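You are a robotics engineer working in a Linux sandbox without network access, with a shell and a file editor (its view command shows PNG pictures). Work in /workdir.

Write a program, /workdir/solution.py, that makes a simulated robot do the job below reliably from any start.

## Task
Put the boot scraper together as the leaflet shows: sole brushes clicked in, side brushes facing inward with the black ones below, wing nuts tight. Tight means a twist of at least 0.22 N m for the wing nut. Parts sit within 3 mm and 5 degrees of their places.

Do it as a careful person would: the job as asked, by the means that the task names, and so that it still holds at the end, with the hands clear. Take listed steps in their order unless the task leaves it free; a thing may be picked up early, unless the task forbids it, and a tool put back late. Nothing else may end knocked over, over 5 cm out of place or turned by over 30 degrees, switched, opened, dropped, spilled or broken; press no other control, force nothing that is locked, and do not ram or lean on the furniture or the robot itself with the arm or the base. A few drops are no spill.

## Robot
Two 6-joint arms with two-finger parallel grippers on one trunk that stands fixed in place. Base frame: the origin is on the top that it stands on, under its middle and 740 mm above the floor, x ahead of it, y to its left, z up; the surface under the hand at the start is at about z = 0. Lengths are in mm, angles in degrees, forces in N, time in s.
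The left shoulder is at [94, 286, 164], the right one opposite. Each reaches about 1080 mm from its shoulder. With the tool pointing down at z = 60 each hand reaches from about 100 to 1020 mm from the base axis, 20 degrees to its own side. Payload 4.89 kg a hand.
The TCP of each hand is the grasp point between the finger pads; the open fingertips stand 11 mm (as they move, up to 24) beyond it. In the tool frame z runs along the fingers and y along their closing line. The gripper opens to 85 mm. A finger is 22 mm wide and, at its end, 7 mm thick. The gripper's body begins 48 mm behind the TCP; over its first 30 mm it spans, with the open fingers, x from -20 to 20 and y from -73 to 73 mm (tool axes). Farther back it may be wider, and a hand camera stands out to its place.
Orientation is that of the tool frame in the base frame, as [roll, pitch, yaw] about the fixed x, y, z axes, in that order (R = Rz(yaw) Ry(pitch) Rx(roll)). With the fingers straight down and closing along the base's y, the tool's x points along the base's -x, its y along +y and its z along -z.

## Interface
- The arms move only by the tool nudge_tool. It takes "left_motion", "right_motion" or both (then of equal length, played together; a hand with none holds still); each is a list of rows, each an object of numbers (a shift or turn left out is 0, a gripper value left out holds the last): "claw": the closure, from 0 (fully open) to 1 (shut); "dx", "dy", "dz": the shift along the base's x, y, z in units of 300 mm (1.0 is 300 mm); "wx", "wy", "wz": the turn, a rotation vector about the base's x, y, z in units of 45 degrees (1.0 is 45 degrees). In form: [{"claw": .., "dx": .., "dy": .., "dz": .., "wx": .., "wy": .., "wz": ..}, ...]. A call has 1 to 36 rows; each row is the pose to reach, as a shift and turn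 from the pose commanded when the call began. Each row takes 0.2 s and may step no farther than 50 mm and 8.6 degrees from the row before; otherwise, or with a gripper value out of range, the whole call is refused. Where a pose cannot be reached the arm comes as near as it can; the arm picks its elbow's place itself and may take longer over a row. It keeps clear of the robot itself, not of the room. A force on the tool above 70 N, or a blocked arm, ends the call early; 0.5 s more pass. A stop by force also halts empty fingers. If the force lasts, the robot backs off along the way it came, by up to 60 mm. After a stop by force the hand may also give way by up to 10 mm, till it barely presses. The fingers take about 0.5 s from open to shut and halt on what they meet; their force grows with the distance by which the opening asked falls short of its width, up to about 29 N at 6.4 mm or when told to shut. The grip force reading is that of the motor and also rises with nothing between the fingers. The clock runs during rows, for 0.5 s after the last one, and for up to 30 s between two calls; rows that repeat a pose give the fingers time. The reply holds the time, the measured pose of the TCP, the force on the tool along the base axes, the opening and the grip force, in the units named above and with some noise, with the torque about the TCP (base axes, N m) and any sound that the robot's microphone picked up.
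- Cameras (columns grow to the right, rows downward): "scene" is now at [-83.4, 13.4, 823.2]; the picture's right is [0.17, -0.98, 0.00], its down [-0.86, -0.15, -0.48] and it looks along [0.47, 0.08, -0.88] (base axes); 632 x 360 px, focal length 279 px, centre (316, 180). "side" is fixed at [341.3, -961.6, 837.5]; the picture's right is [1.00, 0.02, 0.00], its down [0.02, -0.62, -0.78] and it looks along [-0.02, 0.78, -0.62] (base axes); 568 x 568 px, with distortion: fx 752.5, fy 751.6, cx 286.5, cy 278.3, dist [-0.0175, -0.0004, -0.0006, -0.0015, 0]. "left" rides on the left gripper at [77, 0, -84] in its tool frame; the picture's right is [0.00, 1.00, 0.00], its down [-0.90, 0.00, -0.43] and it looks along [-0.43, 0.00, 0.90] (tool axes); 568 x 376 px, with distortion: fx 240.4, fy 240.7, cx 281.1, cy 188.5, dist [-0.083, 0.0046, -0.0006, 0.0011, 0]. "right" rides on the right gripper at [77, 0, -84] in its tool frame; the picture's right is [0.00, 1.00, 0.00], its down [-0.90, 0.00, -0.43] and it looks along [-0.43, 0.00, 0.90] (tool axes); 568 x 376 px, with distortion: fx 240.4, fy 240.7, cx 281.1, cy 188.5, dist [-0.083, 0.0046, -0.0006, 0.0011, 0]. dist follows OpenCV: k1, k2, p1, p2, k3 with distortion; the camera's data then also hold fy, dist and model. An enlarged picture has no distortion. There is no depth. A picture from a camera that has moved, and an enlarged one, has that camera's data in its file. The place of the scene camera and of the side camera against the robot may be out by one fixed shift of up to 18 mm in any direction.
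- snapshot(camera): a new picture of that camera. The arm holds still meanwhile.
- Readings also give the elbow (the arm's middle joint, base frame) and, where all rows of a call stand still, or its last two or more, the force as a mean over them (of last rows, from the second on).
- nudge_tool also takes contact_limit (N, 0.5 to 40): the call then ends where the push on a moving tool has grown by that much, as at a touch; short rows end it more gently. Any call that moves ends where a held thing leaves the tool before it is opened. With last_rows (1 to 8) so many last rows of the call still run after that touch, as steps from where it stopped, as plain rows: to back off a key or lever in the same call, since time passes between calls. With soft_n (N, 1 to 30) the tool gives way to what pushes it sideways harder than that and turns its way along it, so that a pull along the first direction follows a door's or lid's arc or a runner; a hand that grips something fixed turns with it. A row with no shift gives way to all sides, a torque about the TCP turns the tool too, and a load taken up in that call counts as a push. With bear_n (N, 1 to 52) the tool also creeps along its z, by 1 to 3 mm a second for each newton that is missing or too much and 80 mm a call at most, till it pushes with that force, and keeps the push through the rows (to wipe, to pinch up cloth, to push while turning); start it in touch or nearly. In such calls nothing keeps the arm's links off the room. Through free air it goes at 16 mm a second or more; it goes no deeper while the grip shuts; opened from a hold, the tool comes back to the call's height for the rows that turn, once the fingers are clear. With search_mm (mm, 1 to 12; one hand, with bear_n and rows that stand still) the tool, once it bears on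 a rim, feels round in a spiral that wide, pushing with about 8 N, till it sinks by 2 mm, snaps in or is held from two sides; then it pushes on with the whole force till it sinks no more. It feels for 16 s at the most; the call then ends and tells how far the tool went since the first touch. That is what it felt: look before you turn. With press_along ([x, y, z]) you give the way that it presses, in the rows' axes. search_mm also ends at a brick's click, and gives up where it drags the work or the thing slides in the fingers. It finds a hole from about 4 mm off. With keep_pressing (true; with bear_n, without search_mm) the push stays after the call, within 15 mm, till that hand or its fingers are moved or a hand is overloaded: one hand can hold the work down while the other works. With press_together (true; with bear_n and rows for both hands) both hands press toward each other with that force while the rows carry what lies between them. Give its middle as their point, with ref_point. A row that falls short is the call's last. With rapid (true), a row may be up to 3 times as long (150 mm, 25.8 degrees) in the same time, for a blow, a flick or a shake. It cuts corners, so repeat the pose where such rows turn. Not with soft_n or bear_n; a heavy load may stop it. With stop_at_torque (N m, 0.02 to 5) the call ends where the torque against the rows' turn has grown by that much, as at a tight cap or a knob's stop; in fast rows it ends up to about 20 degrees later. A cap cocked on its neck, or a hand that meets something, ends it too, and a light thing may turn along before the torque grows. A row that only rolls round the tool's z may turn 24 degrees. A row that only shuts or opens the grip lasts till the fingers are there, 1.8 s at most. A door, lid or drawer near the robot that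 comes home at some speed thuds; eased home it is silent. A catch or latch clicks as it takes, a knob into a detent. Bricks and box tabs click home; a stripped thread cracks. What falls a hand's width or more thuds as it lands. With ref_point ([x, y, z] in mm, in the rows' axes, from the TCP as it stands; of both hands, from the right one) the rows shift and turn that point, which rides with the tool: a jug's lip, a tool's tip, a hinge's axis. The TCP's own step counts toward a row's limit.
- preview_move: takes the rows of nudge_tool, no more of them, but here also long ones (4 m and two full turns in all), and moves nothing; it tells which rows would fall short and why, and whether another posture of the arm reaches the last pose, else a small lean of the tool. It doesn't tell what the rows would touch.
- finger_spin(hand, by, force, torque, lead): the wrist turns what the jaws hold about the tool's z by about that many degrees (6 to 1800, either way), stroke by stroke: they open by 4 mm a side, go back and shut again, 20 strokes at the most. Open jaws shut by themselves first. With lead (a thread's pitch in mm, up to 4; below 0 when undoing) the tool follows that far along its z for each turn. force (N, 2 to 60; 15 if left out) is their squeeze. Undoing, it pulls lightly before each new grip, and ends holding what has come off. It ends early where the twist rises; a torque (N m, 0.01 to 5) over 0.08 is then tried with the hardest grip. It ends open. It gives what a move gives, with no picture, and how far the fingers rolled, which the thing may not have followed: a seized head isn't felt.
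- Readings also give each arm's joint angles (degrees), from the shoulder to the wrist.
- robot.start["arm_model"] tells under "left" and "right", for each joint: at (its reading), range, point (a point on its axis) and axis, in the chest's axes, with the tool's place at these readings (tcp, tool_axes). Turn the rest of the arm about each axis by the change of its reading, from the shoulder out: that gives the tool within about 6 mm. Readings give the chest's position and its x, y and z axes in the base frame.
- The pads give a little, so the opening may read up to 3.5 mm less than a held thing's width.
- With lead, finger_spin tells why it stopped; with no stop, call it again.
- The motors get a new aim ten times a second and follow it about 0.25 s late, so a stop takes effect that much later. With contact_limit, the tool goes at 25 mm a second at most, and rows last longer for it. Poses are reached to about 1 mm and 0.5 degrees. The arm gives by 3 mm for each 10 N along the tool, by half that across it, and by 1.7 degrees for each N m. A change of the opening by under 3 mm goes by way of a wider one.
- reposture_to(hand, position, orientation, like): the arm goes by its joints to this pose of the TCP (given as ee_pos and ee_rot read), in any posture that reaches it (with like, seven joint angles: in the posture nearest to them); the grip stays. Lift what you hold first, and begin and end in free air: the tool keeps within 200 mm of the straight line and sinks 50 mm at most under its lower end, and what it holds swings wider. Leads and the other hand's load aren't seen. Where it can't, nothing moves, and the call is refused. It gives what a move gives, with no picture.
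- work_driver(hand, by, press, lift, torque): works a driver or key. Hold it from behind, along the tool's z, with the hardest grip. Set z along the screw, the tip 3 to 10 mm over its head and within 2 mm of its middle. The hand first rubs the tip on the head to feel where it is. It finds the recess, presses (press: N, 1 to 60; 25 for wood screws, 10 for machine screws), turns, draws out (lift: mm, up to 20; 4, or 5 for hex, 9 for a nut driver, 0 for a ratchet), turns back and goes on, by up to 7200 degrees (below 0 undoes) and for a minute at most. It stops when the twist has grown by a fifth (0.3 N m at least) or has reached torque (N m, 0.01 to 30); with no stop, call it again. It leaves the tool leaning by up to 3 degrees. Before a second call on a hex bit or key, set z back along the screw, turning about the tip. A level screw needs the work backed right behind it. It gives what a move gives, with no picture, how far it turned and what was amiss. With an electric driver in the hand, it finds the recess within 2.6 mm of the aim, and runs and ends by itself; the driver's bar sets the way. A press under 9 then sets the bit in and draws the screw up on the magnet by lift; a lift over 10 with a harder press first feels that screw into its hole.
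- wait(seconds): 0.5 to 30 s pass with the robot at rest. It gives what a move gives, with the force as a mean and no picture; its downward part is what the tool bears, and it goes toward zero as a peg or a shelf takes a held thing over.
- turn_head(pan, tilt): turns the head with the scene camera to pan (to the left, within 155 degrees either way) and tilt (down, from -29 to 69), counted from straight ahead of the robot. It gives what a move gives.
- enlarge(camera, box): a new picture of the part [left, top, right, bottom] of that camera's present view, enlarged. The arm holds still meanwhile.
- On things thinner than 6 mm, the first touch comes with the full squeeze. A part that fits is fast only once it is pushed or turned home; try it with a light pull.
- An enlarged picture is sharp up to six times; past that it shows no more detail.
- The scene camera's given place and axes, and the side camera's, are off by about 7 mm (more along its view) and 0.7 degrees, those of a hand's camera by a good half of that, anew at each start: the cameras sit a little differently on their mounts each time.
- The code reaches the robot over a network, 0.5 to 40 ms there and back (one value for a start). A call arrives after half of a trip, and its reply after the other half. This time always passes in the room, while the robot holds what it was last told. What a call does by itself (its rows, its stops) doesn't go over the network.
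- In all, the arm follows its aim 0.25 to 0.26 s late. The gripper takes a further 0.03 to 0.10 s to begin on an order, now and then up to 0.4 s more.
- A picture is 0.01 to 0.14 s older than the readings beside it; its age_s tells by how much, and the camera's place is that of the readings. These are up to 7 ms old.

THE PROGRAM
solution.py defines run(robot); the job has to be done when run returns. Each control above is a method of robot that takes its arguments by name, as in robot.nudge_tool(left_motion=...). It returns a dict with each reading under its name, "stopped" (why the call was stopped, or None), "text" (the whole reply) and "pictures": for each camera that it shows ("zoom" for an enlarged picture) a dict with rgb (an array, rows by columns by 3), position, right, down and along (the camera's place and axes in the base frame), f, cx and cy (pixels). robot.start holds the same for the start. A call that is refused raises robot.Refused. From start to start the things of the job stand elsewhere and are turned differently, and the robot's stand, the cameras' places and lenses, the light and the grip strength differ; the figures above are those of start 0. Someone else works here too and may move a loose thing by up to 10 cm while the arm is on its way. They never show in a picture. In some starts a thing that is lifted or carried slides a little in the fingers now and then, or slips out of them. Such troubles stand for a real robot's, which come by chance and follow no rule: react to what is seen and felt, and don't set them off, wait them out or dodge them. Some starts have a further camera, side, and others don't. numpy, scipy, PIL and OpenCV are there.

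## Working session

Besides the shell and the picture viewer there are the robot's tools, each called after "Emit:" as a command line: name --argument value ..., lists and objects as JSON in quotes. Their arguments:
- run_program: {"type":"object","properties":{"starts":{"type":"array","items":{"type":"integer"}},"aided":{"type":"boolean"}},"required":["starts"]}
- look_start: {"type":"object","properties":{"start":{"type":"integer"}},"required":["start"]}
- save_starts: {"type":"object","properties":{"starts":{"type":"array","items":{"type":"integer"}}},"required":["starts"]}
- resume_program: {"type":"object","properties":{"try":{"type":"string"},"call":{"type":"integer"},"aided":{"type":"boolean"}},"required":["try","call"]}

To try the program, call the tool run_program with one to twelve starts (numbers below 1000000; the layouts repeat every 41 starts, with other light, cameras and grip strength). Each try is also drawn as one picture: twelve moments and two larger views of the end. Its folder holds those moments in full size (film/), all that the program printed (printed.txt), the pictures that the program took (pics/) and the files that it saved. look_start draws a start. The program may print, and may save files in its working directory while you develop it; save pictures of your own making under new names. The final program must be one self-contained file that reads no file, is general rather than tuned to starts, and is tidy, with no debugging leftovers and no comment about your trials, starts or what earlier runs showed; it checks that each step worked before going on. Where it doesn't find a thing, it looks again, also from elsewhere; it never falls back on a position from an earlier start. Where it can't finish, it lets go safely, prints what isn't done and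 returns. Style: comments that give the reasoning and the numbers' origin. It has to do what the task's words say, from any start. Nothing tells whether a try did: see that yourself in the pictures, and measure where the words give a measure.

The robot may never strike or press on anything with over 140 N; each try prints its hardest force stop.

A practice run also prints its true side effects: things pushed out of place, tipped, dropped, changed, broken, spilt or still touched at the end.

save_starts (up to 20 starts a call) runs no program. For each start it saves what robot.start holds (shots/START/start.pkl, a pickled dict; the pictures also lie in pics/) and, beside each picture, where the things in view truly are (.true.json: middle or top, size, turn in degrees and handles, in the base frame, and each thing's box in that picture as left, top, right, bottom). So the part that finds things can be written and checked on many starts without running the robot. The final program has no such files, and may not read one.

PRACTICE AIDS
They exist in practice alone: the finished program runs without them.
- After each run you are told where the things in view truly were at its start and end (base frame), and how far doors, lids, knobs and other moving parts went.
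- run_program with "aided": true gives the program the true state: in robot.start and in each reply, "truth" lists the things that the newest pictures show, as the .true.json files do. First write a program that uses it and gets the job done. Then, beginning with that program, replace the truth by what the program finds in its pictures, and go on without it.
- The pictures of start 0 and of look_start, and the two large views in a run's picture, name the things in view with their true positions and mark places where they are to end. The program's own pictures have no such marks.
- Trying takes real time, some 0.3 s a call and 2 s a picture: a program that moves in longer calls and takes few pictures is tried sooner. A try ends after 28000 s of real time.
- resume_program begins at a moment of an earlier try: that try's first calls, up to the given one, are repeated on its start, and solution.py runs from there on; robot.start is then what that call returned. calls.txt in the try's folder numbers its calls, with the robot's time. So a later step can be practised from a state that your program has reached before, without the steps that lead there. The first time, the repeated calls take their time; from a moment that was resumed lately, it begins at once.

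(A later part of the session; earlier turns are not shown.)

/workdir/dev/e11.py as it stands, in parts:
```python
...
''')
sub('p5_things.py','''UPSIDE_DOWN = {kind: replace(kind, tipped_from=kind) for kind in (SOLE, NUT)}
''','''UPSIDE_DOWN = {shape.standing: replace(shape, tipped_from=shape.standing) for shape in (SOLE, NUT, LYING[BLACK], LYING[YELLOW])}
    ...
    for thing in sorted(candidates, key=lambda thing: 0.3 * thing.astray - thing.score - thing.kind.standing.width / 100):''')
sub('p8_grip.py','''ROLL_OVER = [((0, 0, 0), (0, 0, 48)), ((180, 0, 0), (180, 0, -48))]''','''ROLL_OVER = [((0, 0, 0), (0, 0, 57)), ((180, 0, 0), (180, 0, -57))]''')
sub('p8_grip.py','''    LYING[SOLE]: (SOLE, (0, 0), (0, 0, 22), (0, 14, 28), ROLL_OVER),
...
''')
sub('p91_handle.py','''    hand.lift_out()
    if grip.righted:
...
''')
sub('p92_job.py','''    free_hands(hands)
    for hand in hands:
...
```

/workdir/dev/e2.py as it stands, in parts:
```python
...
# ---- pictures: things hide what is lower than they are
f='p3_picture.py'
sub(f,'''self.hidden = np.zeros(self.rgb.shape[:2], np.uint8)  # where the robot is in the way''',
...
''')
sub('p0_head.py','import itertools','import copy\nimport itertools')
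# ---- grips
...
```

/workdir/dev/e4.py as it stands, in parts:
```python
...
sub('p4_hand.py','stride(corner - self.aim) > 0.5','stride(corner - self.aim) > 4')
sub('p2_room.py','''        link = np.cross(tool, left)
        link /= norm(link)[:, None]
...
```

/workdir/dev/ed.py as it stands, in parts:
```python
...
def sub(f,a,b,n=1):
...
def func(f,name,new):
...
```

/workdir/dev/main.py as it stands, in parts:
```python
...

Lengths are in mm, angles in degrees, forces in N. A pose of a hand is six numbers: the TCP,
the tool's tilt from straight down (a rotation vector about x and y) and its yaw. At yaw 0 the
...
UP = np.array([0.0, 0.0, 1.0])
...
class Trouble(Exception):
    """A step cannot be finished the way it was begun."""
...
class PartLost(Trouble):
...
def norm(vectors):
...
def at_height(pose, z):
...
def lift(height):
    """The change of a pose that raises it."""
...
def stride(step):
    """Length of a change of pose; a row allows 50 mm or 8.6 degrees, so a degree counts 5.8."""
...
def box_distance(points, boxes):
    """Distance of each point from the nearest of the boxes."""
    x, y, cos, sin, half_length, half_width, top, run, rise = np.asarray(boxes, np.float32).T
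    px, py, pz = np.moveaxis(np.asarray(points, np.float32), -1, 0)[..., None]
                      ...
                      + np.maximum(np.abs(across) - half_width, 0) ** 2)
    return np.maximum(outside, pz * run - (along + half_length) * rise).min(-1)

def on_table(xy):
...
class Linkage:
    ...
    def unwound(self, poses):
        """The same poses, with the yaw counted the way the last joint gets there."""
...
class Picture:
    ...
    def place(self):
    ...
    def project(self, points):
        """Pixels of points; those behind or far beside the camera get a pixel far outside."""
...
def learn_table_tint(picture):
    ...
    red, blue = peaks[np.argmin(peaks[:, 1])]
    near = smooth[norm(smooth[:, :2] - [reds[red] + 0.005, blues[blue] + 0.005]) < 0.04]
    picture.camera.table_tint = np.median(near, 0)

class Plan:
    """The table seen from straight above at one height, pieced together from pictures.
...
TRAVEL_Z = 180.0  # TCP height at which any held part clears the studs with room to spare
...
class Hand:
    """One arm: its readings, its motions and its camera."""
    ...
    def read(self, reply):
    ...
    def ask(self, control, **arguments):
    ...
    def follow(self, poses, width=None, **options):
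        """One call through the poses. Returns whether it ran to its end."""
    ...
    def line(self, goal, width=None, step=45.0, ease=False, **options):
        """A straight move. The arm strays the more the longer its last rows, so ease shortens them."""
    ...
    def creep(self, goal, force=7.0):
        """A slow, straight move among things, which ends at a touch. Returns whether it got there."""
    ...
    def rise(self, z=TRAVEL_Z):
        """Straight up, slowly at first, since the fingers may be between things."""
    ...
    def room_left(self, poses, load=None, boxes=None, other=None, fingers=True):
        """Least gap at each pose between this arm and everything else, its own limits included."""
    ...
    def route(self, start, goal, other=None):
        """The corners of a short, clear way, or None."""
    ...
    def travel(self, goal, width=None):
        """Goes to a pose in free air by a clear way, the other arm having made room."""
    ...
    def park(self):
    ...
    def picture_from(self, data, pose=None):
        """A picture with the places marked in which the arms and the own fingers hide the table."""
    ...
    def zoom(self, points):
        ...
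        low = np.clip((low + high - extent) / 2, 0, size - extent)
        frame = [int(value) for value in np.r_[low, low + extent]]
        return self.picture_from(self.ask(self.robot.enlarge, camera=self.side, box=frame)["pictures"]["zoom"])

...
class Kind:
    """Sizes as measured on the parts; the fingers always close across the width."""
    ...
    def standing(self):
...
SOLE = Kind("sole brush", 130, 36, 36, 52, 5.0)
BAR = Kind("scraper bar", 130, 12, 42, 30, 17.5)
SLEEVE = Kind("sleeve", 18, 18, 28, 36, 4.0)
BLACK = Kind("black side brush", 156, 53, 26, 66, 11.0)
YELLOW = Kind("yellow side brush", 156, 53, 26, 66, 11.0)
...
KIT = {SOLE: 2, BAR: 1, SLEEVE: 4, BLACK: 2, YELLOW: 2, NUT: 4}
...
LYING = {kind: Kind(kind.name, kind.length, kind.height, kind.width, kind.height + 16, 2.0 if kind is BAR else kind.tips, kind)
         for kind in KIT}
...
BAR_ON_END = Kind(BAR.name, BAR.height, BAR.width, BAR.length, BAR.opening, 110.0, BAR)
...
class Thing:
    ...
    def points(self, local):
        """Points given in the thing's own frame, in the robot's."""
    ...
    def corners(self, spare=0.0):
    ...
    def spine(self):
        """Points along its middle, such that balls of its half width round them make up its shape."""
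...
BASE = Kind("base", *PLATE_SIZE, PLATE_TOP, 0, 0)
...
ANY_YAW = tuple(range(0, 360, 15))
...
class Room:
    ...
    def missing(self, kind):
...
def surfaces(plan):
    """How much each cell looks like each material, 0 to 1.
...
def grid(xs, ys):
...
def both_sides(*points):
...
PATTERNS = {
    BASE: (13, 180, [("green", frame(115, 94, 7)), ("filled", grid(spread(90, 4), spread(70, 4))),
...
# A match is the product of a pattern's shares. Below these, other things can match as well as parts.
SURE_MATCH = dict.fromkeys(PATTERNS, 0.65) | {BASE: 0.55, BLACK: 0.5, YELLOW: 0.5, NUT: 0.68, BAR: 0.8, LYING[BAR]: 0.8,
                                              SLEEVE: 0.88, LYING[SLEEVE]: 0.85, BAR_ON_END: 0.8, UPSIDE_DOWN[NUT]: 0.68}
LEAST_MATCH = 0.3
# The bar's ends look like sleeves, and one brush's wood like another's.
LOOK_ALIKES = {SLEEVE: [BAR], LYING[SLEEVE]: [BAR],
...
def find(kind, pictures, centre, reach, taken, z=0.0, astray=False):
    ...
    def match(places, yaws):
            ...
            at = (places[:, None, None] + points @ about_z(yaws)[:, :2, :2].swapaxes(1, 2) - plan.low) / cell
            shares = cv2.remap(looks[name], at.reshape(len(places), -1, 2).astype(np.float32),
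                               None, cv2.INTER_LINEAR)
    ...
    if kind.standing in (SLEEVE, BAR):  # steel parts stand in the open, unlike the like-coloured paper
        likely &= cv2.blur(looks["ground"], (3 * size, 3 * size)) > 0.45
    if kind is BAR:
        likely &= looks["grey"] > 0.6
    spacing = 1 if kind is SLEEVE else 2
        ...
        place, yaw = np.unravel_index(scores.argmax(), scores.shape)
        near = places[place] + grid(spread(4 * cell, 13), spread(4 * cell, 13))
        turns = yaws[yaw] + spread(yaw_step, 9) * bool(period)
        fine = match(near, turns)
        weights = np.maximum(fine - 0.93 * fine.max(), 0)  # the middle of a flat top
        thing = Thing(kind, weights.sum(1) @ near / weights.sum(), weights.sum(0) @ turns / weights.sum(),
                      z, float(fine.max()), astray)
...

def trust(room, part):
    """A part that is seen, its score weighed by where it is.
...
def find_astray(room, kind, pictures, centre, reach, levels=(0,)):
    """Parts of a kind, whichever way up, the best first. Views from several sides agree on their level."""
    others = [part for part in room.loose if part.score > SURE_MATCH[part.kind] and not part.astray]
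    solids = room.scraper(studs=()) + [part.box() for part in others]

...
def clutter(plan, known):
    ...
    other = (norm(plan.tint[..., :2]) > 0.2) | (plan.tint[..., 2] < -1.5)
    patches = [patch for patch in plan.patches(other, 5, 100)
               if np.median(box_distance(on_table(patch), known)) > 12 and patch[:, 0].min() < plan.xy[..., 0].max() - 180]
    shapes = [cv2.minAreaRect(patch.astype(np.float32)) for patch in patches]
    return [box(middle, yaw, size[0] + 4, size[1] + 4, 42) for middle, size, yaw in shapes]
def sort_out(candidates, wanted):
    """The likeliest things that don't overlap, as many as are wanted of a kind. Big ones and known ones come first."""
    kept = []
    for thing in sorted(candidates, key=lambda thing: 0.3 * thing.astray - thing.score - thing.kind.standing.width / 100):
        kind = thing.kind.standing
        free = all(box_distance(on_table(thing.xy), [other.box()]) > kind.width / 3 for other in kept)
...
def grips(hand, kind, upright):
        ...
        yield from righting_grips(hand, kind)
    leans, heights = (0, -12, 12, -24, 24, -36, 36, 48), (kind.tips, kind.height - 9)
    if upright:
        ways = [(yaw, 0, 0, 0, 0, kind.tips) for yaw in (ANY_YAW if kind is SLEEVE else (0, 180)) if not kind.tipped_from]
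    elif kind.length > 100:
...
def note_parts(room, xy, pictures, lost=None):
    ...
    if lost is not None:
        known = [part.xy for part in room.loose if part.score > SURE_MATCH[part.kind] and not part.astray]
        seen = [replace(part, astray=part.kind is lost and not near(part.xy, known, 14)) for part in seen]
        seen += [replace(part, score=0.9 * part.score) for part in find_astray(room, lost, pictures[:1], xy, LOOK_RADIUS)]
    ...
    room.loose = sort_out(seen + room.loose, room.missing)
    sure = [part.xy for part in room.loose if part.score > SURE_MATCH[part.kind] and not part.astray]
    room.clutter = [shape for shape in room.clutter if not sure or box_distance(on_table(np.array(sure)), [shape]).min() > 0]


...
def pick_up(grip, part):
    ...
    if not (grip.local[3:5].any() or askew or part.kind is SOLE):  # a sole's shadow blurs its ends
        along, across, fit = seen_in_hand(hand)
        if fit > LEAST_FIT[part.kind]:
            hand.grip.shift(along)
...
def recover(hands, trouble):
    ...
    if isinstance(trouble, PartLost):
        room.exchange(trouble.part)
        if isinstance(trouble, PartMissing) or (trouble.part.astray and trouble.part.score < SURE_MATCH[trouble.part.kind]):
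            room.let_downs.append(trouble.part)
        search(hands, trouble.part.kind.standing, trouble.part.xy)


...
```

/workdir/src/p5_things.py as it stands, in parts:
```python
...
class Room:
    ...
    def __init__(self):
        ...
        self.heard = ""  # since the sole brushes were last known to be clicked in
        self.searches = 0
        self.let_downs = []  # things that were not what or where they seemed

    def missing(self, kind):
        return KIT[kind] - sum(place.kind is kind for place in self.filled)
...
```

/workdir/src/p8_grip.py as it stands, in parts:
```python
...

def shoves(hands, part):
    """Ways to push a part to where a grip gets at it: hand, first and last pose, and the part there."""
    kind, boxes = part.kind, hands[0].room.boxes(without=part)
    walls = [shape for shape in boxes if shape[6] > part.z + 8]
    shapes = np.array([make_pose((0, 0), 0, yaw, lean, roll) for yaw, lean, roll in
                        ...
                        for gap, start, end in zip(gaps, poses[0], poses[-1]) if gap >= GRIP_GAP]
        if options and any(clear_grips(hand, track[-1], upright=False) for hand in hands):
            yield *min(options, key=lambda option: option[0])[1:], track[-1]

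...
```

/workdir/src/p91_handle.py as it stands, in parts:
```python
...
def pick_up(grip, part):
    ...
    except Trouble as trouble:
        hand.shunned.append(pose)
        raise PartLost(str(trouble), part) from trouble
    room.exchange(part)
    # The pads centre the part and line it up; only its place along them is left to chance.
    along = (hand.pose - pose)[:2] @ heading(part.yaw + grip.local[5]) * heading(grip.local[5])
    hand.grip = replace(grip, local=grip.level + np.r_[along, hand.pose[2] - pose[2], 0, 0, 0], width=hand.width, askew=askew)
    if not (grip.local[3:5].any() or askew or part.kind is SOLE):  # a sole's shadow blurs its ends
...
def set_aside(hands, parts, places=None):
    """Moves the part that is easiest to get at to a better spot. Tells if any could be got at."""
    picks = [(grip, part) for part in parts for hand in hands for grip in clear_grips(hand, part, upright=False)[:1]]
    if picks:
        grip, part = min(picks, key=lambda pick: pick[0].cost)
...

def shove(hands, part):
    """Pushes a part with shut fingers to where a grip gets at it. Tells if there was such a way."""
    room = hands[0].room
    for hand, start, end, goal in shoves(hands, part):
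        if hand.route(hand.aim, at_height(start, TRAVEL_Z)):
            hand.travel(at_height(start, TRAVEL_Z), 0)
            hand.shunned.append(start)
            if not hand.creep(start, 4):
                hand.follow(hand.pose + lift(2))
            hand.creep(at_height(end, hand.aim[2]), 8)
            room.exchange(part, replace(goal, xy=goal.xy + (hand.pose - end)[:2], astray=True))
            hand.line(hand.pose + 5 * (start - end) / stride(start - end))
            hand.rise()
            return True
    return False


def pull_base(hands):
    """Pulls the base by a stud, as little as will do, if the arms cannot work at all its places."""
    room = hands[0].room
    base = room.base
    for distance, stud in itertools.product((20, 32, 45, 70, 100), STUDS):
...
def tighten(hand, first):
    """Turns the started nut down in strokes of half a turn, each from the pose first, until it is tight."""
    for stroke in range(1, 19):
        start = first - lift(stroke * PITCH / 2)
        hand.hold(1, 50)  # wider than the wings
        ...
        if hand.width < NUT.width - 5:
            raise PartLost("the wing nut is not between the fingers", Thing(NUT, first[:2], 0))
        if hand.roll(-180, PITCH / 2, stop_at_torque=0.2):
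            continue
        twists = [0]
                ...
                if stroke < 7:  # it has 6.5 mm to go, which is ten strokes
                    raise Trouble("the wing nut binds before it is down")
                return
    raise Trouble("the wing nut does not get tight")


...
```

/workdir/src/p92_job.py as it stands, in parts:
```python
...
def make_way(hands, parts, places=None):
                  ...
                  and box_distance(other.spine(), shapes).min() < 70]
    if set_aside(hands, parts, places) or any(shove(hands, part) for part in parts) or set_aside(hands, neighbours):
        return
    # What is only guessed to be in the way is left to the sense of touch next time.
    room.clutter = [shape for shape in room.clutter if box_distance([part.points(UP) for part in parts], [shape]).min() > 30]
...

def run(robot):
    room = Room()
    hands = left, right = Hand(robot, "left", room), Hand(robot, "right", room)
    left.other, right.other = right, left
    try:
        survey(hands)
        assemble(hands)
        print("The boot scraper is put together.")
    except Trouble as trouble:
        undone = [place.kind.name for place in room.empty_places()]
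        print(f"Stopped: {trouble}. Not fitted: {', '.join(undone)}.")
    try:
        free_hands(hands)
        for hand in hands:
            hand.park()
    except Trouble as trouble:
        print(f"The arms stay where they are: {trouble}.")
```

```bash
cd /workdir; cp -r src src_025; cat > dev/e12.py <<'EOF'
from ed import *
sub('p5_things.py','''        self.searches = 0
''','''        self.searches = 0
        self.fumbles = 0  # grips in a row that have failed
''')
sub('p5_things.py','''        self.let_downs = []  # things that were not what or where they seemed
''','''        self.let_downs = []  # things that were not what or where they seemed
        self.faults = []  # what is wrong with parts that are fitted
''')
sub('p8_grip.py','''def shoves(hands, part):
    """Ways to push a part to where a grip gets at it: hand, first and last pose, and the part there."""
    kind, boxes = part.kind, hands[0].room.boxes(without=part)
''','''def easiest_grip(hands, part):
    """The best of all grips that get at a part, or None."""
    best = [grip for hand in hands for grip in clear_grips(hand, part, upright=False)[:1]]
    return min(best, key=lambda grip: grip.cost, default=None)


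def shoves(hands, part):
    """Ways to push a part to where it is easier to grip: hand, first and last pose, and the part there."""
    kind, boxes, here = part.kind, hands[0].room.boxes(without=part), easiest_grip(hands, part)
''')
sub('p8_grip.py','''        if options and any(clear_grips(hand, track[-1], upright=False) for hand in hands):
''','''        there = options and easiest_grip(hands, track[-1])
        if there and (here is None or there.cost < here.cost - 10):
''')
sub('p91_handle.py','''        hand.shunned.append(pose)
        raise PartLost(str(trouble), part) from trouble
    room.exchange(part)
''','''        hand.shunned.append(pose)
        room.fumbles += 1
        raise PartLost(str(trouble), part) from trouble
    room.exchange(part)
    room.fumbles = 0
''')
sub('p91_handle.py','''    picks = [(grip, part) for part in parts for hand in hands for grip in clear_grips(hand, part, upright=False)[:1]]
''','''    picks = [(grip, part) for part in parts if (grip := easiest_grip(hands, part))]
''')
func('p91_handle.py','shove','''
def shove(hands, part):
    """Pushes a part with shut fingers to where it is easier to grip. Tells if there was such a way."""
    room = hands[0].room
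    room.exchange(part)  # once pushed, it is not in the way where it is now
    way = next((way for way in shoves(hands, part) if way[0].route(way[0].aim, at_height(way[1], TRAVEL_Z))), None)
    room.loose.append(part)
    if way is None:
        return False
    hand, start, end, goal = way
    hand.travel(at_height(start, TRAVEL_Z), 0)
    hand.shunned.append(start)
    if not hand.creep(start, 4):
        hand.follow(hand.pose + lift(2))
    hand.creep(at_height(end, hand.aim[2]), 8)
    room.exchange(part, replace(goal, xy=goal.xy + (hand.pose - end)[:2], astray=True))
    room.fumbles = 0
    hand.line(hand.pose + 5 * (start - end) / stride(start - end))
    hand.rise()
    return True
''')
sub('p91_handle.py','''    """Turns the started nut down in strokes of half a turn, each from the pose first, until it is tight."""
''','''    """Turns the started nut down in strokes of half a turn, each from the pose first, until it is tight."""
    nut = Thing(NUT, first[:2], 0)
''')
sub('p91_handle.py','''Thing(NUT, first[:2], 0))
        if hand.roll''','''nut)
        if hand.roll''')
sub('p91_handle.py','''                    raise Trouble("the wing nut binds before it is down")
                return
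    raise Trouble("the wing nut does not get tight")
''','''                    hand.room.faults.append("a wing nut binds before it is down")
                return
    raise PartLost("the wing nut has not taken up the thread", nut)
''')
sub('p92_job.py','''    if set_aside(hands, parts, places) or any(shove(hands, part) for part in parts) or set_aside(hands, neighbours):
        return
''','''    if room.fumbles >= 2 and any(shove(hands, part) for part in parts):
        return
    if set_aside(hands, parts, places) or any(shove(hands, part) for part in parts) or set_aside(hands, neighbours):
        return
''')
func('p92_job.py','run','''
def run(robot):
    room = Room()
    hands = left, right = Hand(robot, "left", room), Hand(robot, "right", room)
    left.other, right.other = right, left
    try:
        survey(hands)
        assemble(hands)
    except Trouble as trouble:
        print(f"Stopped: {trouble}.")
    try:
        free_hands(hands)
        for hand in hands if room.base else ():
            hand.park()
    except Trouble as trouble:
        print(f"The arms stay where they are: {trouble}.")
    undone = [f"a {place.kind.name} is not fitted" for place in room.empty_places()] + room.faults
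    print(f"Not done: {'; '.join(undone)}." if undone else "The boot scraper is put together.")
''')
EOF
cd dev; python3 e12.py; cd ..; dev/build.sh; cat dev/t11.py; cat dev/t39.py | head -40
```

```text
from util import *
import main as M,time,sys
np.set_printoptions(precision=0,suppress=True,linewidth=170)
for s in map(int,sys.argv[1:]) if sys.argv[1:] else range(20):
    room,H=world(s); t0=time.time(); out=[]
    if M.out_of_reach(H,room.base,4):
        for d in (20,32,45,70,100):
            ok=[st for st in M.STUDS if not M.out_of_reach(H,M.replace(room.base,xy=room.base.points([*(d*st/M.norm(st)),0])[:2]),8)]
            if ok: break
        out.append('DRAG %d %s'%(d,ok)); st=ok[0]; room.base=M.replace(room.base,xy=room.base.points([*(d*st/M.norm(st)),0])[:2])
        out.append('way:%s'%[p.kind.name for p in room.loose if M.box_distance(p.spine()*[1,1,0],room.scraper()).min()<p.kind.width/2+6])
        room.loose=[p for p in room.loose if M.box_distance(p.spine()*[1,1,0],room.scraper()).min()>=p.kind.width/2+6]
    for step in M.STEPS:
        k=step[0].kind
        for n in range(12):
            parts=[p for p in room.loose if p.kind is k]; places=[p for p in step if p not in room.filled]
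            if not parts or not places: break
            w=M.best_fitting(H,parts,places)
            if w:
                if w[0].cost>30: out.append('(%s %.0f)'%(k.name,w[0].cost))
                room.filled.append(w[2]); room.loose=[p for p in room.loose if p is not w[1]]; continue
            G=sorted([(g,p) for p in parts for h in H for g in M.clear_grips(h,p,False)[:1]],key=lambda a:a[0].cost)
            if not G: out.append('[%s %s NO GRIP]'%(k.name,[p.xy for p in parts])); break
            g,p=G[0]; room.loose=[q for q in room.loose if q is not p]
            spot=M.best_spot(M.replace(g,local=g.level),places,12)
            out.append('[%s %s %s%.0f %s->%s]'%(k.name.split()[0],p.xy,g.hand.side[0],g.cost,g.local[3:],spot and spot.xy))
            if spot: room.loose.append(spot)
    print(s,'%.0fs'%(time.time()-t0),' '.join(out),flush=True)
from util import *; import main as M, itertools, time
np.set_printoptions(precision=1,suppress=True,linewidth=200)
room,H=world(9); room.base=M.Thing(M.BASE,np.array([259,124.9]),271.); room.loose=[]
room.filled=list(itertools.chain(*M.STEPS))[:-1]
p=M.Thing(M.NUT,np.array([205.,120]),12,13,.9,True); room.loose=[p]
print((p.xy-room.base.xy)@M.about_z(room.base.yaw)[:2,:2])
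for h in H:
    t=time.time(); g=M.clear_grips(h,p,False); print(h.side,len(g),[(x.local,x.cost) for x in g[:2]],time.time()-t)
t=time.time(); print([(s[0].side,s[1],s[2]) for s in itertools.islice(M.shoves(H,p),2)],time.time()-t)
for h in H:
    boxes=room.boxes(without=p); G=list(M.grips(h,p.kind,False)); R=[]
    for g in G:
        pose=g.pose(p); f=M.box_distance(M.from_tool(pose,M.finger_points(g.opening).reshape(-1,3)),boxes).min()
        if f>0: R.append((f,h.room_left(pose,M.NOTHING,boxes,fingers=False)[0],g.local,g.opening))
    for r in sorted(R,key=lambda r:-min(r[:2]))[:6]: print(h.side,r)
h=H[0]
R=[]
for g in G:
    pose=g.pose(p); pts=M.from_tool(pose,M.finger_points(g.opening).reshape(-1,3)); d=M.box_distance(pts,boxes)
    R.append(((d<1).sum(),g.local,g.opening,[np.round((q-np.r_[room.base.xy,0])@M.about_z(room.base.yaw)).tolist() for q in pts[d<1]][:5]))
for r in sorted(R,key=lambda r:r[0])[:8]: print(r)
```

```bash
cd /workdir/dev; cat > t45.py <<'EOF'
from util import *; import main as M, itertools, time
np.set_printoptions(precision=1,suppress=True,linewidth=200)
room,H=world(1); room.base=M.replace(room.base,xy=np.array([297.,238.5]))
room.loose=[p for p in room.loose if p.kind is not M.SOLE and M.norm(p.xy-[316,104])>20]
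for p in (M.Thing(M.LYING[M.SOLE],np.array([171.,459]),285,0,.9,True),M.Thing(M.LYING[M.SLEEVE],np.array([130.,470]),20,0,.9,True),M.Thing(M.NUT,np.array([100.,460]),20,0,.9,True),M.Thing(M.BLACK,np.array([140.,440]),100,0,.9,True)):
    t=time.time(); g=M.easiest_grip(H,p); print(p.kind.name,g and (g.local,g.cost),time.time()-t)
    t=time.time()
    for s in itertools.islice(M.shoves(H,p),1):
        g=M.easiest_grip(H,s[3]); print('  ',s[0].side,s[1],s[2],s[3].xy,g.cost)
    print('  ',time.time()-t)
EOF
python3 t45.py; timeout 500 python3 t11.py 0 1 3 7 8 2>&1 | cut -c1-420
```

```text
sole brush (array([-55. ,   7.5,  37.8, -30. ,   0. ,   0. ]), np.float32(133.48318)) 2.4229843616485596
   right [193.6 374.6  31.4   0.   20.  180. ] [184.3 409.4  31.4   0.   20.  180. ] [163.2 488. ] 94.46967
   10.871025800704956
sleeve None 4.923152685165405
   14.597177028656006
wing nut None 4.984272480010986
   13.749634742736816
black side brush None 1.3802649974822998
   5.666406631469727
0 14s (sleeve 59) [yellow [521. 453.] l12 [ -0. -12.   0.]->[270. -71.]] [wing [441. 511.] l24 [ -0. -24.   0.]->[320. 304.]]
1 17s DRAG 45 [array([95., 65.])] way:['yellow side brush'] [sole [144. 613.] l12 [ -0. -12.   0.]->[120. 156.]] [sleeve [346. 667.] l0 [0. 0. 0.]->[470. 231.]]
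3 28s DRAG 32 [array([-95.,  65.])] way:['black side brush'] (sole brush 47) [scraper [463. 461.] l0 [0. 0. 0.]->[495. 331.]] (sleeve 33) [wing [634. 100.] l17 [  0.  12. 180.]->[320. 581.]] [wing [123. 612.] l51 [-9. 35. 15.]->[295. 581.]]
7 33s DRAG 45 [array([ 95., -35.])] way:[] (sole brush 43) [sole [ 249. -290.] r47 [15.  0.  0.]->[ 120. -119.]] (scraper bar 47) [sleeve [ 667. -200.] l12 [-12.   0. 270.]->[445. -19.]] (wing nut 40) (wing nut 54) [wing [584. 397.] l28 [ -3. -12. 165.]->[245. -94.]] [wing [395. 489.] r31 [ -0. -24.   0.]->[245. -94.]]
8 26s [sole [ 220. -283.] l22 [ -0. -12.   0.]->[ 145. -119.]] [sole [407. 505.] l103 [30.  0.  0.]->[120. -94.]] [sleeve [451. 423.] r12 [-10.   6. 240.]->[120.  56.]] (wing nut 48) [wing [538. 457.] r66 [ 18. -31.  30.]->[320. -69.]]
```

```bash
cd /workdir; cat > dev/lint.py <<'EOF'
import ast,collections
src=open('/workdir/dev/main.py').read(); tree=ast.parse(src)
top={n.name for n in tree.body if isinstance(n,(ast.FunctionDef,ast.ClassDef))}
for n in tree.body:
    if isinstance(n,ast.Assign):
        for t in n.targets: top|={x.id for x in ast.walk(t) if isinstance(x,ast.Name)}
    if isinstance(n,(ast.Import,ast.ImportFrom)): top|={a.asname or a.name for a in n.names}
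loads=collections.Counter(x.id for x in ast.walk(tree) if isinstance(x,ast.Name) and isinstance(x.ctx,ast.Load))
attrs=collections.Counter(x.attr for x in ast.walk(tree) if isinstance(x,ast.Attribute) and isinstance(x.ctx,ast.Load))
print('unused top',[t for t in top if not loads[t]])
for c in ast.walk(tree):
    if isinstance(c,ast.ClassDef):
        print(c.name,'unused',[f.name for f in c.body if isinstance(f,ast.FunctionDef) and not attrs[f.name] and f.name!='__init__'],
          [x.attr for x in ast.walk(c) if isinstance(x,ast.Attribute) and isinstance(x.ctx,ast.Store) and not attrs[x.attr]])
import builtins
for f in ast.walk(tree):
    if isinstance(f,ast.FunctionDef):
        st={x.id for x in ast.walk(f) if isinstance(x,ast.Name) and isinstance(x.ctx,ast.Store)}|{a.arg for a in f.args.args}
        ld={x.id for x in ast.walk(f) if isinstance(x,ast.Name) and isinstance(x.ctx,ast.Load)}
        if st&(top|set(dir(builtins))-{'_'}): print('shadow',f.name,st&(top|set(dir(builtins))))
        if st-ld-{'_','self'}: print('unused',f.name,st-ld-{'_','self'})
allst={x.id for x in ast.walk(tree) if isinstance(x,ast.Name) and isinstance(x.ctx,ast.Store)}|{a.arg for x in ast.walk(tree) if isinstance(x,ast.arguments) for a in x.args+[v for v in (x.vararg,x.kwarg) if v]}|{x.name for x in ast.walk(tree) if isinstance(x,(ast.FunctionDef,ast.ExceptHandler))}
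print('undefined',[n for n in loads if n not in top|allst|set(dir(builtins))])
L=src.splitlines(); print('lines',len(L),'long',[(i+1,len(l)) for i,l in enumerate(L) if len(l)>120])
EOF
python3 dev/lint.py
```

```text
unused top []
Trouble unused [] []
BaseLost unused [] []
PartLost unused [] []
PartMissing unused [] []
Linkage unused [] []
Camera unused [] []
Picture unused [] []
Plan unused [] []
Hand unused [] []
Kind unused [] []
Thing unused [] []
Place unused [] []
Room unused [] []
Outline unused [] []
Sighting unused [] []
Grip unused [] []
shadow box_distance {'run'}
shadow learn_table_tint {'near'}
shadow find {'near', 'looks'}
shadow pick_up {'fit'}
shadow zoom {'frame'}
undefined []
lines 2200 long [(526, 123), (556, 121), (589, 121), (716, 127), (718, 128), (928, 126), (933, 121), (949, 126), (951, 130), (1074, 123), (1082, 122), (1172, 122), (1289, 124), (1317, 122), (1398, 126), (1402, 125), (1547, 122), (1553, 125), (1658, 122), (1685, 122), (1730, 121), (1788, 126), (1879, 132), (1907, 122), (2046, 121), (2047, 123), (2103, 125), (2159, 124)]
```

```bash
cd /workdir; awk 'length>120 {print FILENAME":"FNR": "$0}' src/p*.py
```

```text
src/p4_hand.py:161:         gaps = np.array([self.room_left(np.linspace(self.aim + shift + lift(40), at_height(self.aim + shift, TRAVEL_Z), 6),
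src/p4_hand.py:191:             gaps[(stride(at_height(shunned, 0) - poses * [1, 1, 0, 1, 1, 1]) < 10) & (poses[:, 2] < shunned[2] + 10)] = 0
src/p4_hand.py:224:         for stop in sorted(stops, key=lambda stop: stride(stop - ends).sum() + 0.3 * norm(stop[:3] - ends[:, :3]).sum()):
src/p5_things.py:32: LYING = {kind: Kind(kind.name, kind.length, kind.height, kind.width, kind.height + 16, 2.0 if kind is BAR else kind.tips, kind)
src/p5_things.py:34: UPSIDE_DOWN = {shape.standing: replace(shape, tipped_from=shape.standing) for shape in (SOLE, NUT, LYING[BLACK], LYING[YELLOW])}
src/p6_find.py:92:     LYING[NUT]: (7, 360, [("golden", grid((-5, 0, 5), (-9, -4))), ("golden", both_sides((11, -1), (14, 3), (17, 5), (15, 7))),
src/p6_find.py:97:                                               SLEEVE: 0.88, LYING[SLEEVE]: 0.85, BAR_ON_END: 0.8, UPSIDE_DOWN[NUT]: 0.68}
src/p6_find.py:113:     plans = [Plan(some, centre - half, centre + half, z + height, cell) for some in (zip(pictures) if astray else [pictures])]
src/p6_find.py:115:     looks = {name: (sum(look[name] * seen for look, seen in votes) / np.maximum(views, 1) + 0.3 * (views == 0)).astype(np.float32)
src/p6_find.py:238:                if np.median(box_distance(on_table(patch), known)) > 12 and patch[:, 0].min() < plan.xy[..., 0].max() - 180]
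src/p6_find.py:246:     for thing in sorted(candidates, key=lambda thing: 0.3 * thing.astray - thing.score - thing.kind.standing.width / 100):
src/p7_fit.py:84:         across *= np.sign((across * (picture.project(points + normals) - pixels)).sum(1))[:, None] / norm(across)[:, None]
src/p8_grip.py:59:     UPSIDE_DOWN[NUT]: (LYING[NUT], (0, 0), (0, 0, 12), (0, 4, 12), [((0, 0, 0), (0, 0, 30)), ((180, 0, 0), (180, 0, -30))]),
src/p8_grip.py:87:         ways = [(yaw, 0, 0, 0, 0, kind.tips) for yaw in (ANY_YAW if kind is SLEEVE else (0, 180)) if not kind.tipped_from]
src/p8_grip.py:168:         behind = (part.corners()[:, :2] @ way).min() - part.xy @ way - (fingers[..., :2] @ way).max(1, where=low, initial=-99)
src/p8_grip.py:172:             poses = [hand.arm.unwound(touching + np.r_[length * way, 0, 0, 0, 0]) for length in (-6, distance / 2, distance)]
src/p90_look.py:69:         seen += [replace(part, score=0.9 * part.score) for part in find_astray(room, lost, pictures[:1], xy, LOOK_RADIUS)]
src/p90_look.py:75:     room.clutter = [shape for shape in room.clutter if not sure or box_distance(on_table(np.array(sure)), [shape]).min() > 0]
src/p90_look.py:180:         trusted = [part for part in room.loose if part.kind.standing is kind and part.score > 0.7 * SURE_MATCH[part.kind]]
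src/p90_look.py:207:             return replace(seen, astray=bool(seen.z or seen.kind.tipped_from or seen.score < 0.9 * SURE_MATCH[seen.kind]))
src/p90_look.py:252:         base = base_by_studs(hand, room.base, reach, over[:2]) or base_by_studs(hand, glance_at_base(hand), 12, over[:2])
src/p91_handle.py:35:     hand.grip = replace(grip, local=grip.level + np.r_[along, hand.pose[2] - pose[2], 0, 0, 0], width=hand.width, askew=askew)
src/p91_handle.py:126:     in_the_way = [part for part in room.loose if box_distance(on_table(part.spine()[:, :2]), swept).min() < part.kind.width / 2 + 5]
src/p91_handle.py:154:         hand.line(start + np.r_[goal.xy - base.xy + 4 * pull, 2, 0, 0, 0], step=2)  # 25 N, under which the arm gives by 4
src/p91_handle.py:293:     gap, hand, yaw = max(((gap, hand, yaw) for hand in hands for yaw, gap in fitting_gaps(hand, place, room.base).items()
src/p91_handle.py:294:                           if (yaw - place.yaws[0]) % 180 == 90 * (kind is SOLE) or kind is SLEEVE), key=lambda way: way[0])
src/p92_job.py:17:     room.clutter = [shape for shape in room.clutter if box_distance([part.points(UP) for part in parts], [shape]).min() > 30]
src/p92_job.py:73:         if isinstance(trouble, PartMissing) or (trouble.part.astray and trouble.part.score < SURE_MATCH[trouble.part.kind]):
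```

```bash
cd /workdir; cat > dev/e13.py <<'EOF'
from ed import *
sub('p0_head.py','''Lengths are in mm''','''The arms first look the table over and learn from the base's studs how their cameras sit. Then
each part in turn, in the leaflet's order, is measured from close by, gripped, brought over its
place by the studs and lowered by feel. What tells that a step has worked is the snap of a sole
brush, the height at which a part comes to rest, and the twist on a wing nut. A part that has
been moved or has fallen is looked for, stood up on the table again, and fitted from there.

Lengths are in mm''')
sub('p2_room.py','half_length, half_width, top, run, rise = np','half_length, half_width, top, level, rise = np')
sub('p2_room.py','pz * run - (along','pz * level - (along')
sub('p3_picture.py','''    near = smooth[norm(smooth[:, :2] - [reds[red] + 0.005, blues[blue] + 0.005]) < 0.04]
    picture.camera.table_tint = np.median(near, 0)''','''    table = smooth[norm(smooth[:, :2] - [reds[red] + 0.005, blues[blue] + 0.005]) < 0.04]
    picture.camera.table_tint = np.median(table, 0)''')
sub('p4_hand.py','''        gaps = np.array([self.room_left(np.linspace(self.aim + shift + lift(40), at_height(self.aim + shift, TRAVEL_Z), 6),
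                                        boxes=furniture, fingers=False).min() for shift in shifts])
''','''        ways = [np.linspace(start + lift(40), at_height(start, TRAVEL_Z), 6) for start in self.aim + shifts]
        gaps = np.array([self.room_left(way, boxes=furniture, fingers=False).min() for way in ways])
''')
sub('p4_hand.py','''            gaps[(stride(at_height(shunned, 0) - poses * [1, 1, 0, 1, 1, 1]) < 10) & (poses[:, 2] < shunned[2] + 10)] = 0
''','''            alike = stride((shunned - poses) * [1, 1, 0, 1, 1, 1]) < 10
            gaps[alike & (poses[:, 2] < shunned[2] + 10)] = 0
''')
sub('p4_hand.py','''        for stop in sorted(stops, key=lambda stop: stride(stop - ends).sum() + 0.3 * norm(stop[:3] - ends[:, :3]).sum()):
''','''        for stop in sorted(stops, key=lambda stop: (stride(stop - ends) + 0.3 * norm((stop - ends)[:, :3])).sum()):
''')
sub('p4_hand.py','''        frame = [int(value) for value in np.r_[low, low + extent]]
        return self.picture_from(self.ask(self.robot.enlarge, camera=self.side, box=frame)["pictures"]["zoom"])''',
'''        cutout = [int(value) for value in np.r_[low, low + extent]]
        return self.picture_from(self.ask(self.robot.enlarge, camera=self.side, box=cutout)["pictures"]["zoom"])''')
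sub('p5_things.py','''LYING = {kind: Kind(kind.name, kind.length, kind.height, kind.width, kind.height + 16, 2.0 if kind is BAR else kind.tips, kind)
         for kind in KIT}
UPSIDE_DOWN = {shape.standing: replace(shape, tipped_from=shape.standing) for shape in (SOLE, NUT, LYING[BLACK], LYING[YELLOW])}
''','''LYING = {kind: replace(kind, width=kind.height, height=kind.width, opening=kind.height + 16,
                       tips=2.0 if kind is BAR else kind.tips, tipped_from=kind) for kind in KIT}
UPSIDE_DOWN = {shape.standing: replace(shape, tipped_from=shape.standing)
               for shape in (SOLE, NUT, LYING[BLACK], LYING[YELLOW])}
''')
sub('p6_find.py','''    LYING[NUT]: (7, 360, [("golden", grid((-5, 0, 5), (-9, -4))), ("golden", both_sides((11, -1), (14, 3), (17, 5), (15, 7))),
''','''    LYING[NUT]: (7, 360, [("golden", grid((-5, 0, 5), (-9, -4))),
                          ("golden", both_sides((11, -1), (14, 3), (17, 5), (15, 7))),
''')
sub('p6_find.py','''SURE_MATCH = dict.fromkeys(PATTERNS, 0.65) | {BASE: 0.55, BLACK: 0.5, YELLOW: 0.5, NUT: 0.68, BAR: 0.8, LYING[BAR]: 0.8,
                                              SLEEVE: 0.88, LYING[SLEEVE]: 0.85, BAR_ON_END: 0.8, UPSIDE_DOWN[NUT]: 0.68}
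''','''SURE_MATCH = dict.fromkeys(PATTERNS, 0.65) | {
    BASE: 0.55, BLACK: 0.5, YELLOW: 0.5, NUT: 0.68, UPSIDE_DOWN[NUT]: 0.68,
    BAR: 0.8, LYING[BAR]: 0.8, BAR_ON_END: 0.8, SLEEVE: 0.88, LYING[SLEEVE]: 0.85}
''')
sub('p6_find.py','''    plans = [Plan(some, centre - half, centre + half, z + height, cell) for some in (zip(pictures) if astray else [pictures])]
    plan, views, votes = plans[0], sum(plan.seen for plan in plans), [(surfaces(plan), plan.seen) for plan in plans]
    looks = {name: (sum(look[name] * seen for look, seen in votes) / np.maximum(views, 1) + 0.3 * (views == 0)).astype(np.float32)
             for name in votes[0][0]}
    if kind.standing is NUT and z > 60:  # up there it has to stand out from the yellow bristles
        looks["golden"] = looks["brass"]
    own = looks[pattern[0][0]]
    if astray:
        looks["ground"], looks["gap"] = 1 - own, 1 - 0.6 * own
''','''    groups = [[picture] for picture in pictures] if astray else [pictures]
    plans = [Plan(group, centre - half, centre + half, z + height, cell) for group in groups]
    plan, views, votes = plans[0], sum(plan.seen for plan in plans), [(surfaces(plan), plan.seen) for plan in plans]
    shows = {name: np.float32(sum(vote[name] * seen for vote, seen in votes) / np.maximum(views, 1)
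                              + 0.3 * (views == 0)) for name in votes[0][0]}  # what is hidden may be anything
    if kind.standing is NUT and z > 60:  # up there it has to stand out from the yellow bristles
        shows["golden"] = shows["brass"]
    own = shows[pattern[0][0]]
    if astray:
        shows["ground"], shows["gap"] = 1 - own, 1 - 0.6 * own
''')
sub('p6_find.py','cv2.remap(looks[name]','cv2.remap(shows[name]')
sub('p6_find.py','cv2.blur(looks["ground"]','cv2.blur(shows["ground"]')
sub('p6_find.py','likely &= looks["grey"]','likely &= shows["grey"]')
sub('p6_find.py','''        near = places[place] + grid''','''        around = places[place] + grid''')
sub('p6_find.py','match(near, turns)','match(around, turns)')
sub('p6_find.py','weights.sum(1) @ near /','weights.sum(1) @ around /')
sub('p6_find.py','''    patches = [patch for patch in plan.patches(other, 5, 100)
               if np.median(box_distance(on_table(patch), known)) > 12 and patch[:, 0].min() < plan.xy[..., 0].max() - 180]
''','''    leaflets = plan.xy[..., 0].max() - 180  # beyond this, colours are those of the printed figures
    patches = [patch for patch in plan.patches(other, 5, 100)
               if np.median(box_distance(on_table(patch), known)) > 12 and patch[:, 0].min() < leaflets]
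''')
sub('p6_find.py','''    """The likeliest things that don't overlap, as many as are wanted of a kind. Big ones and known ones come first."""
    kept = []
    for thing in sorted(candidates, key=lambda thing: 0.3 * thing.astray - thing.score - thing.kind.standing.width / 100):
''','''    """The likeliest things that don't overlap, as many as are wanted of a kind."""
    def rank(thing):  # a bit of a big thing can pass for a small one, but not the other way round
        return 0.3 * thing.astray - thing.score - thing.kind.standing.width / 100

    kept = []
    for thing in sorted(candidates, key=rank):
''')
sub('p7_fit.py','''        across *= np.sign((across * (picture.project(points + normals) - pixels)).sum(1))[:, None] / norm(across)[:, None]
''','''        outward = picture.project(points + normals) - pixels
        across *= (np.sign((across * outward).sum(1)) / norm(across))[:, None]
''')
sub('p8_grip.py','''    UPSIDE_DOWN[NUT]: (LYING[NUT], (0, 0), (0, 0, 12), (0, 4, 12), [((0, 0, 0), (0, 0, 30)), ((180, 0, 0), (180, 0, -30))]),
''','''    UPSIDE_DOWN[NUT]: (LYING[NUT], (0, 0), (0, 0, 12), (0, 4, 12),
                       [((0, 0, 0), (0, 0, 30)), ((180, 0, 0), (180, 0, -30))]),
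''')
sub('p8_grip.py','''        ways = [(yaw, 0, 0, 0, 0, kind.tips) for yaw in (ANY_YAW if kind is SLEEVE else (0, 180)) if not kind.tipped_from]
''','''        yaws = () if kind.tipped_from else ANY_YAW if kind is SLEEVE else (0, 180)
        ways = [(yaw, 0, 0, 0, 0, kind.tips) for yaw in yaws]
''')
sub('p8_grip.py','''    leans, heights = (0, -12, 12, -24, 24, -36, 36, 48), (kind.tips, kind.height - 9)
''','''    leans, heights = (0, -12, 12, -24, 24, -36, 36, 48), (kind.tips, kind.height - 9)
    # Each way is a yaw, a shift along the pads and across them, a lean, a roll and a height of the tips.
''')
sub('p8_grip.py','''        behind = (part.corners()[:, :2] @ way).min() - part.xy @ way - (fingers[..., :2] @ way).max(1, where=low, initial=-99)
''','''        ahead = (fingers[..., :2] @ way).max(1, where=low, initial=-99)
        behind = ((part.corners()[:, :2] - part.xy) @ way).min() - ahead
''')
sub('p8_grip.py','''            poses = [hand.arm.unwound(touching + np.r_[length * way, 0, 0, 0, 0]) for length in (-6, distance / 2, distance)]
''','''            poses = [hand.arm.unwound(touching + np.r_[length * way, 0, 0, 0, 0])
                     for length in (-6, distance / 2, distance)]
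''')
sub('p90_look.py','''        seen += [replace(part, score=0.9 * part.score) for part in find_astray(room, lost, pictures[:1], xy, LOOK_RADIUS)]
''','''        strays = find_astray(room, lost, pictures[:1], xy, LOOK_RADIUS)
        seen += [replace(part, score=0.9 * part.score) for part in strays]  # one view tells less than several
''')
sub('p90_look.py','''        known = [part.xy for part in room.loose if part.score > SURE_MATCH[part.kind] and not part.astray]
''','''        known = [part.xy for part in sure_parts(room)]
''')
sub('p90_look.py','''    sure = [part.xy for part in room.loose if part.score > SURE_MATCH[part.kind] and not part.astray]
    room.clutter = [shape for shape in room.clutter if not sure or box_distance(on_table(np.array(sure)), [shape]).min() > 0]
''','''    for part in sure_parts(room):  # it may have been taken for clutter before
        room.clutter = [shape for shape in room.clutter if box_distance(on_table(part.xy), [shape]) > 0]
''')
sub('p6_find.py','''    others = [part for part in room.loose if part.score > SURE_MATCH[part.kind] and not part.astray]
''','''    others = sure_parts(room)
''')
sub('p6_find.py','''def trust(room, part):''','''def sure_parts(room):
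    return [part for part in room.loose if part.score > SURE_MATCH[part.kind] and not part.astray]


def trust(room, part):''')
sub('p90_look.py','''        trusted = [part for part in room.loose if part.kind.standing is kind and part.score > 0.7 * SURE_MATCH[part.kind]]
        return len(trusted) >= room.missing(kind)
''','''        parts = [part for part in room.loose if part.kind.standing is kind]
        return sum(part.score > 0.7 * SURE_MATCH[part.kind] for part in parts) >= room.missing(kind)
''')
sub('p90_look.py','''            return replace(seen, astray=bool(seen.z or seen.kind.tipped_from or seen.score < 0.9 * SURE_MATCH[seen.kind]))
''','''            stands = not seen.z and not seen.kind.tipped_from and seen.score >= 0.9 * SURE_MATCH[seen.kind]
            return replace(seen, astray=not stands)
''')
sub('p90_look.py','''        base = base_by_studs(hand, room.base, reach, over[:2]) or base_by_studs(hand, glance_at_base(hand), 12, over[:2])
''','''        base = (base_by_studs(hand, room.base, reach, over[:2])
                or base_by_studs(hand, glance_at_base(hand), 12, over[:2]))
''')
sub('p91_handle.py','''    hand.grip = replace(grip, local=grip.level + np.r_[along, hand.pose[2] - pose[2], 0, 0, 0], width=hand.width, askew=askew)
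''','''    local = grip.level + np.r_[along, hand.pose[2] - pose[2], 0, 0, 0]
    hand.grip = replace(grip, local=local, width=hand.width, askew=askew)
''')
sub('p91_handle.py','''        along, across, fit = seen_in_hand(hand)
        if fit > LEAST_FIT''','''        along, across, score = seen_in_hand(hand)
        if score > LEAST_FIT''')
sub('p91_handle.py','''    in_the_way = [part for part in room.loose if box_distance(on_table(part.spine()[:, :2]), swept).min() < part.kind.width / 2 + 5]
''','''    in_the_way = [part for part in room.loose
                  if box_distance(on_table(part.spine()[:, :2]), swept).min() < part.kind.width / 2 + 5]
''')
sub('p91_handle.py','''        hand.line(start + np.r_[goal.xy - base.xy + 4 * pull, 2, 0, 0, 0], step=2)  # 25 N, under which the arm gives by 4
''','''        # The base takes 25 N to slide, under which the arm gives by 4 mm.
        hand.line(start + np.r_[goal.xy - base.xy + 4 * pull, 2, 0, 0, 0], step=2)
''')
sub('p91_handle.py','''    gap, hand, yaw = max(((gap, hand, yaw) for hand in hands for yaw, gap in fitting_gaps(hand, place, room.base).items()
                          if (yaw - place.yaws[0]) % 180 == 90 * (kind is SOLE) or kind is SLEEVE), key=lambda way: way[0])
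''','''    ways = [(gap, hand, yaw) for hand in hands for yaw, gap in fitting_gaps(hand, place, room.base).items()
            if (yaw - place.yaws[0]) % 180 == 90 * (kind is SOLE) or kind is SLEEVE]
    _, hand, yaw = max(ways, key=lambda way: way[0])
''')
sub('p92_job.py','''    room.clutter = [shape for shape in room.clutter if box_distance([part.points(UP) for part in parts], [shape]).min() > 30]
''','''    middles = [part.points(UP) for part in parts]
    room.clutter = [shape for shape in room.clutter if box_distance(middles, [shape]).min() > 30]
''')
sub('p92_job.py','''        room.exchange(trouble.part)
        if isinstance(trouble, PartMissing) or (trouble.part.astray and trouble.part.score < SURE_MATCH[trouble.part.kind]):
            room.let_downs.append(trouble.part)
        search(hands, trouble.part.kind.standing, trouble.part.xy)
''','''        part = trouble.part
        room.exchange(part)
        if isinstance(trouble, PartMissing) or (part.astray and part.score < SURE_MATCH[part.kind]):
            room.let_downs.append(part)
        search(hands, part.kind.standing, part.xy)
''')
EOF
cd dev; python3 e13.py; cd ..; 
# two blank lines before each section banner
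for f in src/p*.py; do python3 - "$f" <<'EOF'
import sys
f=sys.argv[1]; s=open(f).read().strip('\n')+'\n'
if 'p0_' not in f: s='\n\n'+s
open(f,'w').write(s)
EOF
done; dev/build.sh; python3 dev/lint.py; python3 - <<'EOF'
import re
s=open('/workdir/dev/main.py').read()
print(len(re.findall(r'\n\n\n\n',s)), [m.start() for m in re.finditer(r'[^\n]\n\n(def|class|# ----)',s)])
EOF
cd dev; python3 t38.py 025_start131 340 356 2>&1 | tail -8
```

```text
unused top ['run']
Trouble unused [] []
BaseLost unused [] []
PartLost unused [] []
PartMissing unused [] []
Linkage unused [] []
Camera unused [] []
Picture unused [] []
Plan unused [] []
Hand unused [] []
Kind unused [] []
Thing unused [] []
Place unused [] []
Room unused [] []
Outline unused [] []
Sighting unused [] []
Grip unused [] []
undefined []
lines 2239 long []
0 [3668, 9705, 40393, 55078, 90823]
             ~~~~~~~^^^^^^^^^^^^^^^^^^
  File "/workdir/dev/util.py", line 107, in restore
    R.start=start(s); R.start.setdefault('text','')
            ~~~~~^^^
  File "/workdir/dev/util.py", line 28, in start
    def start(s): return pickle.load(open(f'/workdir/shots/{s}/start.pkl','rb'))
                                     ~~~~^^^^^^^^^^^^^^^^^^^^^^^^^^^^^^^^^^^^^^
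FileNotFoundError: [Errno 2] No such file or directory: '/workdir/shots/131/start.pkl'
```

```bash
cd /workdir/dev; sed -i "s#def start(s): return pickle.load(open(f'/workdir/shots/{s}/start.pkl','rb'))#def start(s): return pickle.load(open(f'/workdir/shots/{s if int(s)<102 else int(s)%41}/start.pkl','rb'))#" util.py; python3 t38.py 025_start131 340 356 2>&1 | tail -8 | cut -c1-250; python3 - <<'EOF'
s=open('/workdir/dev/main.py').read()
for i in [3668, 9705, 40393, 55078, 90823]: print(repr(s[i-60:i+60]))
EOF
cat t43.py; cat t35.py | head -30
```

```text
344 [481.7 133.4 120. ] ['*L.sleeve (383 110 z12 y102) 0.73', '*L.sleeve (404 62 z78 y130) 0.51', '*sleeve (394 157 z69 y0) 0.45'] | T [([403, 61, 27], 0), ([383, 109, 21], 90)] 9.4s
352 [382.8 109.1  45. ] ['*L.sleeve (383 110 z14 y102) 0.92', '*sleeve (402 66 z66 y0) 0.46', '*L.sleeve (393 158 z78 y22) 0.39'] | T [([403, 61, 27], 0), ([383, 109, 21], 90)] 3.7s
'----------------------------------------------- room and arms\n\ndef box(xy, yaw, length, width, top, wedge=False):\n    ""'
'---------------------------------------------------- pictures\n\nclass Camera:\n    """What is learnt about a hand camera: '
'----------------------------- finding things by their colours\n\ndef ramp(value, low, high):\n    return np.clip((value - l'
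'----------------------------- measuring things by their edges\n\ndef line_edge(start, end, z, count, weight=1.0, foot=None'
'---------------------------------------------- handling parts\n\ndef pick_up(grip, part):\n    hand, room = grip.hand, grip'
from t35 import *
fs=sorted(int(os.path.basename(f).split('_')[0]) for f in glob.glob('/workdir/runs/023_start47/pics/*_zoom.png'))
ns=[n for n in fs if 1035<=n<=1052]; print(ns)
P=pics('023_start47',ns)
save('a',grid([p.rgb for p in P],4,(400,266)))
pickle.dump(ns,open('/tmp/ns.pkl','wb'))
from util import *; import main as M
np.set_printoptions(precision=1,suppress=True,linewidth=200)
def pics(run,ns):
    out=[]
    cams={}
    for side in('left','right'):
        c=M.Camera(); M.learn_table_tint(M.Picture(loadpic(f'/workdir/runs/{run}/pics/000_{side}.png'),c)); cams[side]=c
    for n in ns:
        f=glob.glob(f'/workdir/runs/{run}/pics/{n:03d}_*.png')[0]; d=loadpic(f)
        best=None
        for side,c in cams.items():
            p=M.Picture(d,c); t=M.tints(p.rgb[::4,::4]).reshape(-1,3)-c.table_tint; s=(M.norm(t[:,:2])<.04).mean()
            if best is None or s>best[0]: best=(s,p)
        out.append(best[1])
    return out
if __name__=='__main__':
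    FLAT=M.Kind('scraper bar',130,42,12,58,2,M.BAR)
    M.PATTERNS[FLAT]=(12,180,[("grey",M.grid(M.spread(60,9),(-16,-6,6,16))),("ground",M.grid(M.spread(55,5),(-26,))),("ground",M.grid(M.spread(55,5),(26,))),("ground",M.grid((-70,70),(-12,12)))])
    ims=[]
    for run,ns,xy in (('023_start53',(311,313,315,317),(470,250)),('023_start45',(260,262,265,267),(468,174)),('023_start44',(362,364,367,369),(130,20)),('023_start46',(331,333,335,337),(220,280))):
        for p in pics(run,ns):
            f=M.find(FLAT,[p],np.array(xy,float),140,[M.box((0,0),0,1,1,1)],0,True)
            if not f: ims.append(np.zeros((250,400,3),np.uint8)); print(run,None); continue
            t=f[0]; t.yaw=M.wrap(t.yaw,180); print(run,t.xy,round(t.yaw),round(t.score,2),[round(g.score,2) for g in f[1:3]])
            X,Y=np.meshgrid(np.arange(-80,80,.4),np.arange(-30,30,.4)); im=p.sample(t.points(np.stack([X,Y,0*X+12],-1)))
            prof=np.log(im[:,70:330,1].mean(1)); c=np.zeros((100,400,3),np.uint8)
            cv2.polylines(c,[np.c_[np.arange(150)*400/150,np.clip(50-100*(prof-prof[75]),0,99)].astype(np.int32)],False,(255,255,0))
            ims.append(np.vstack([im.astype(np.uint8),c]))
    save('a',grid(ims,4))
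```

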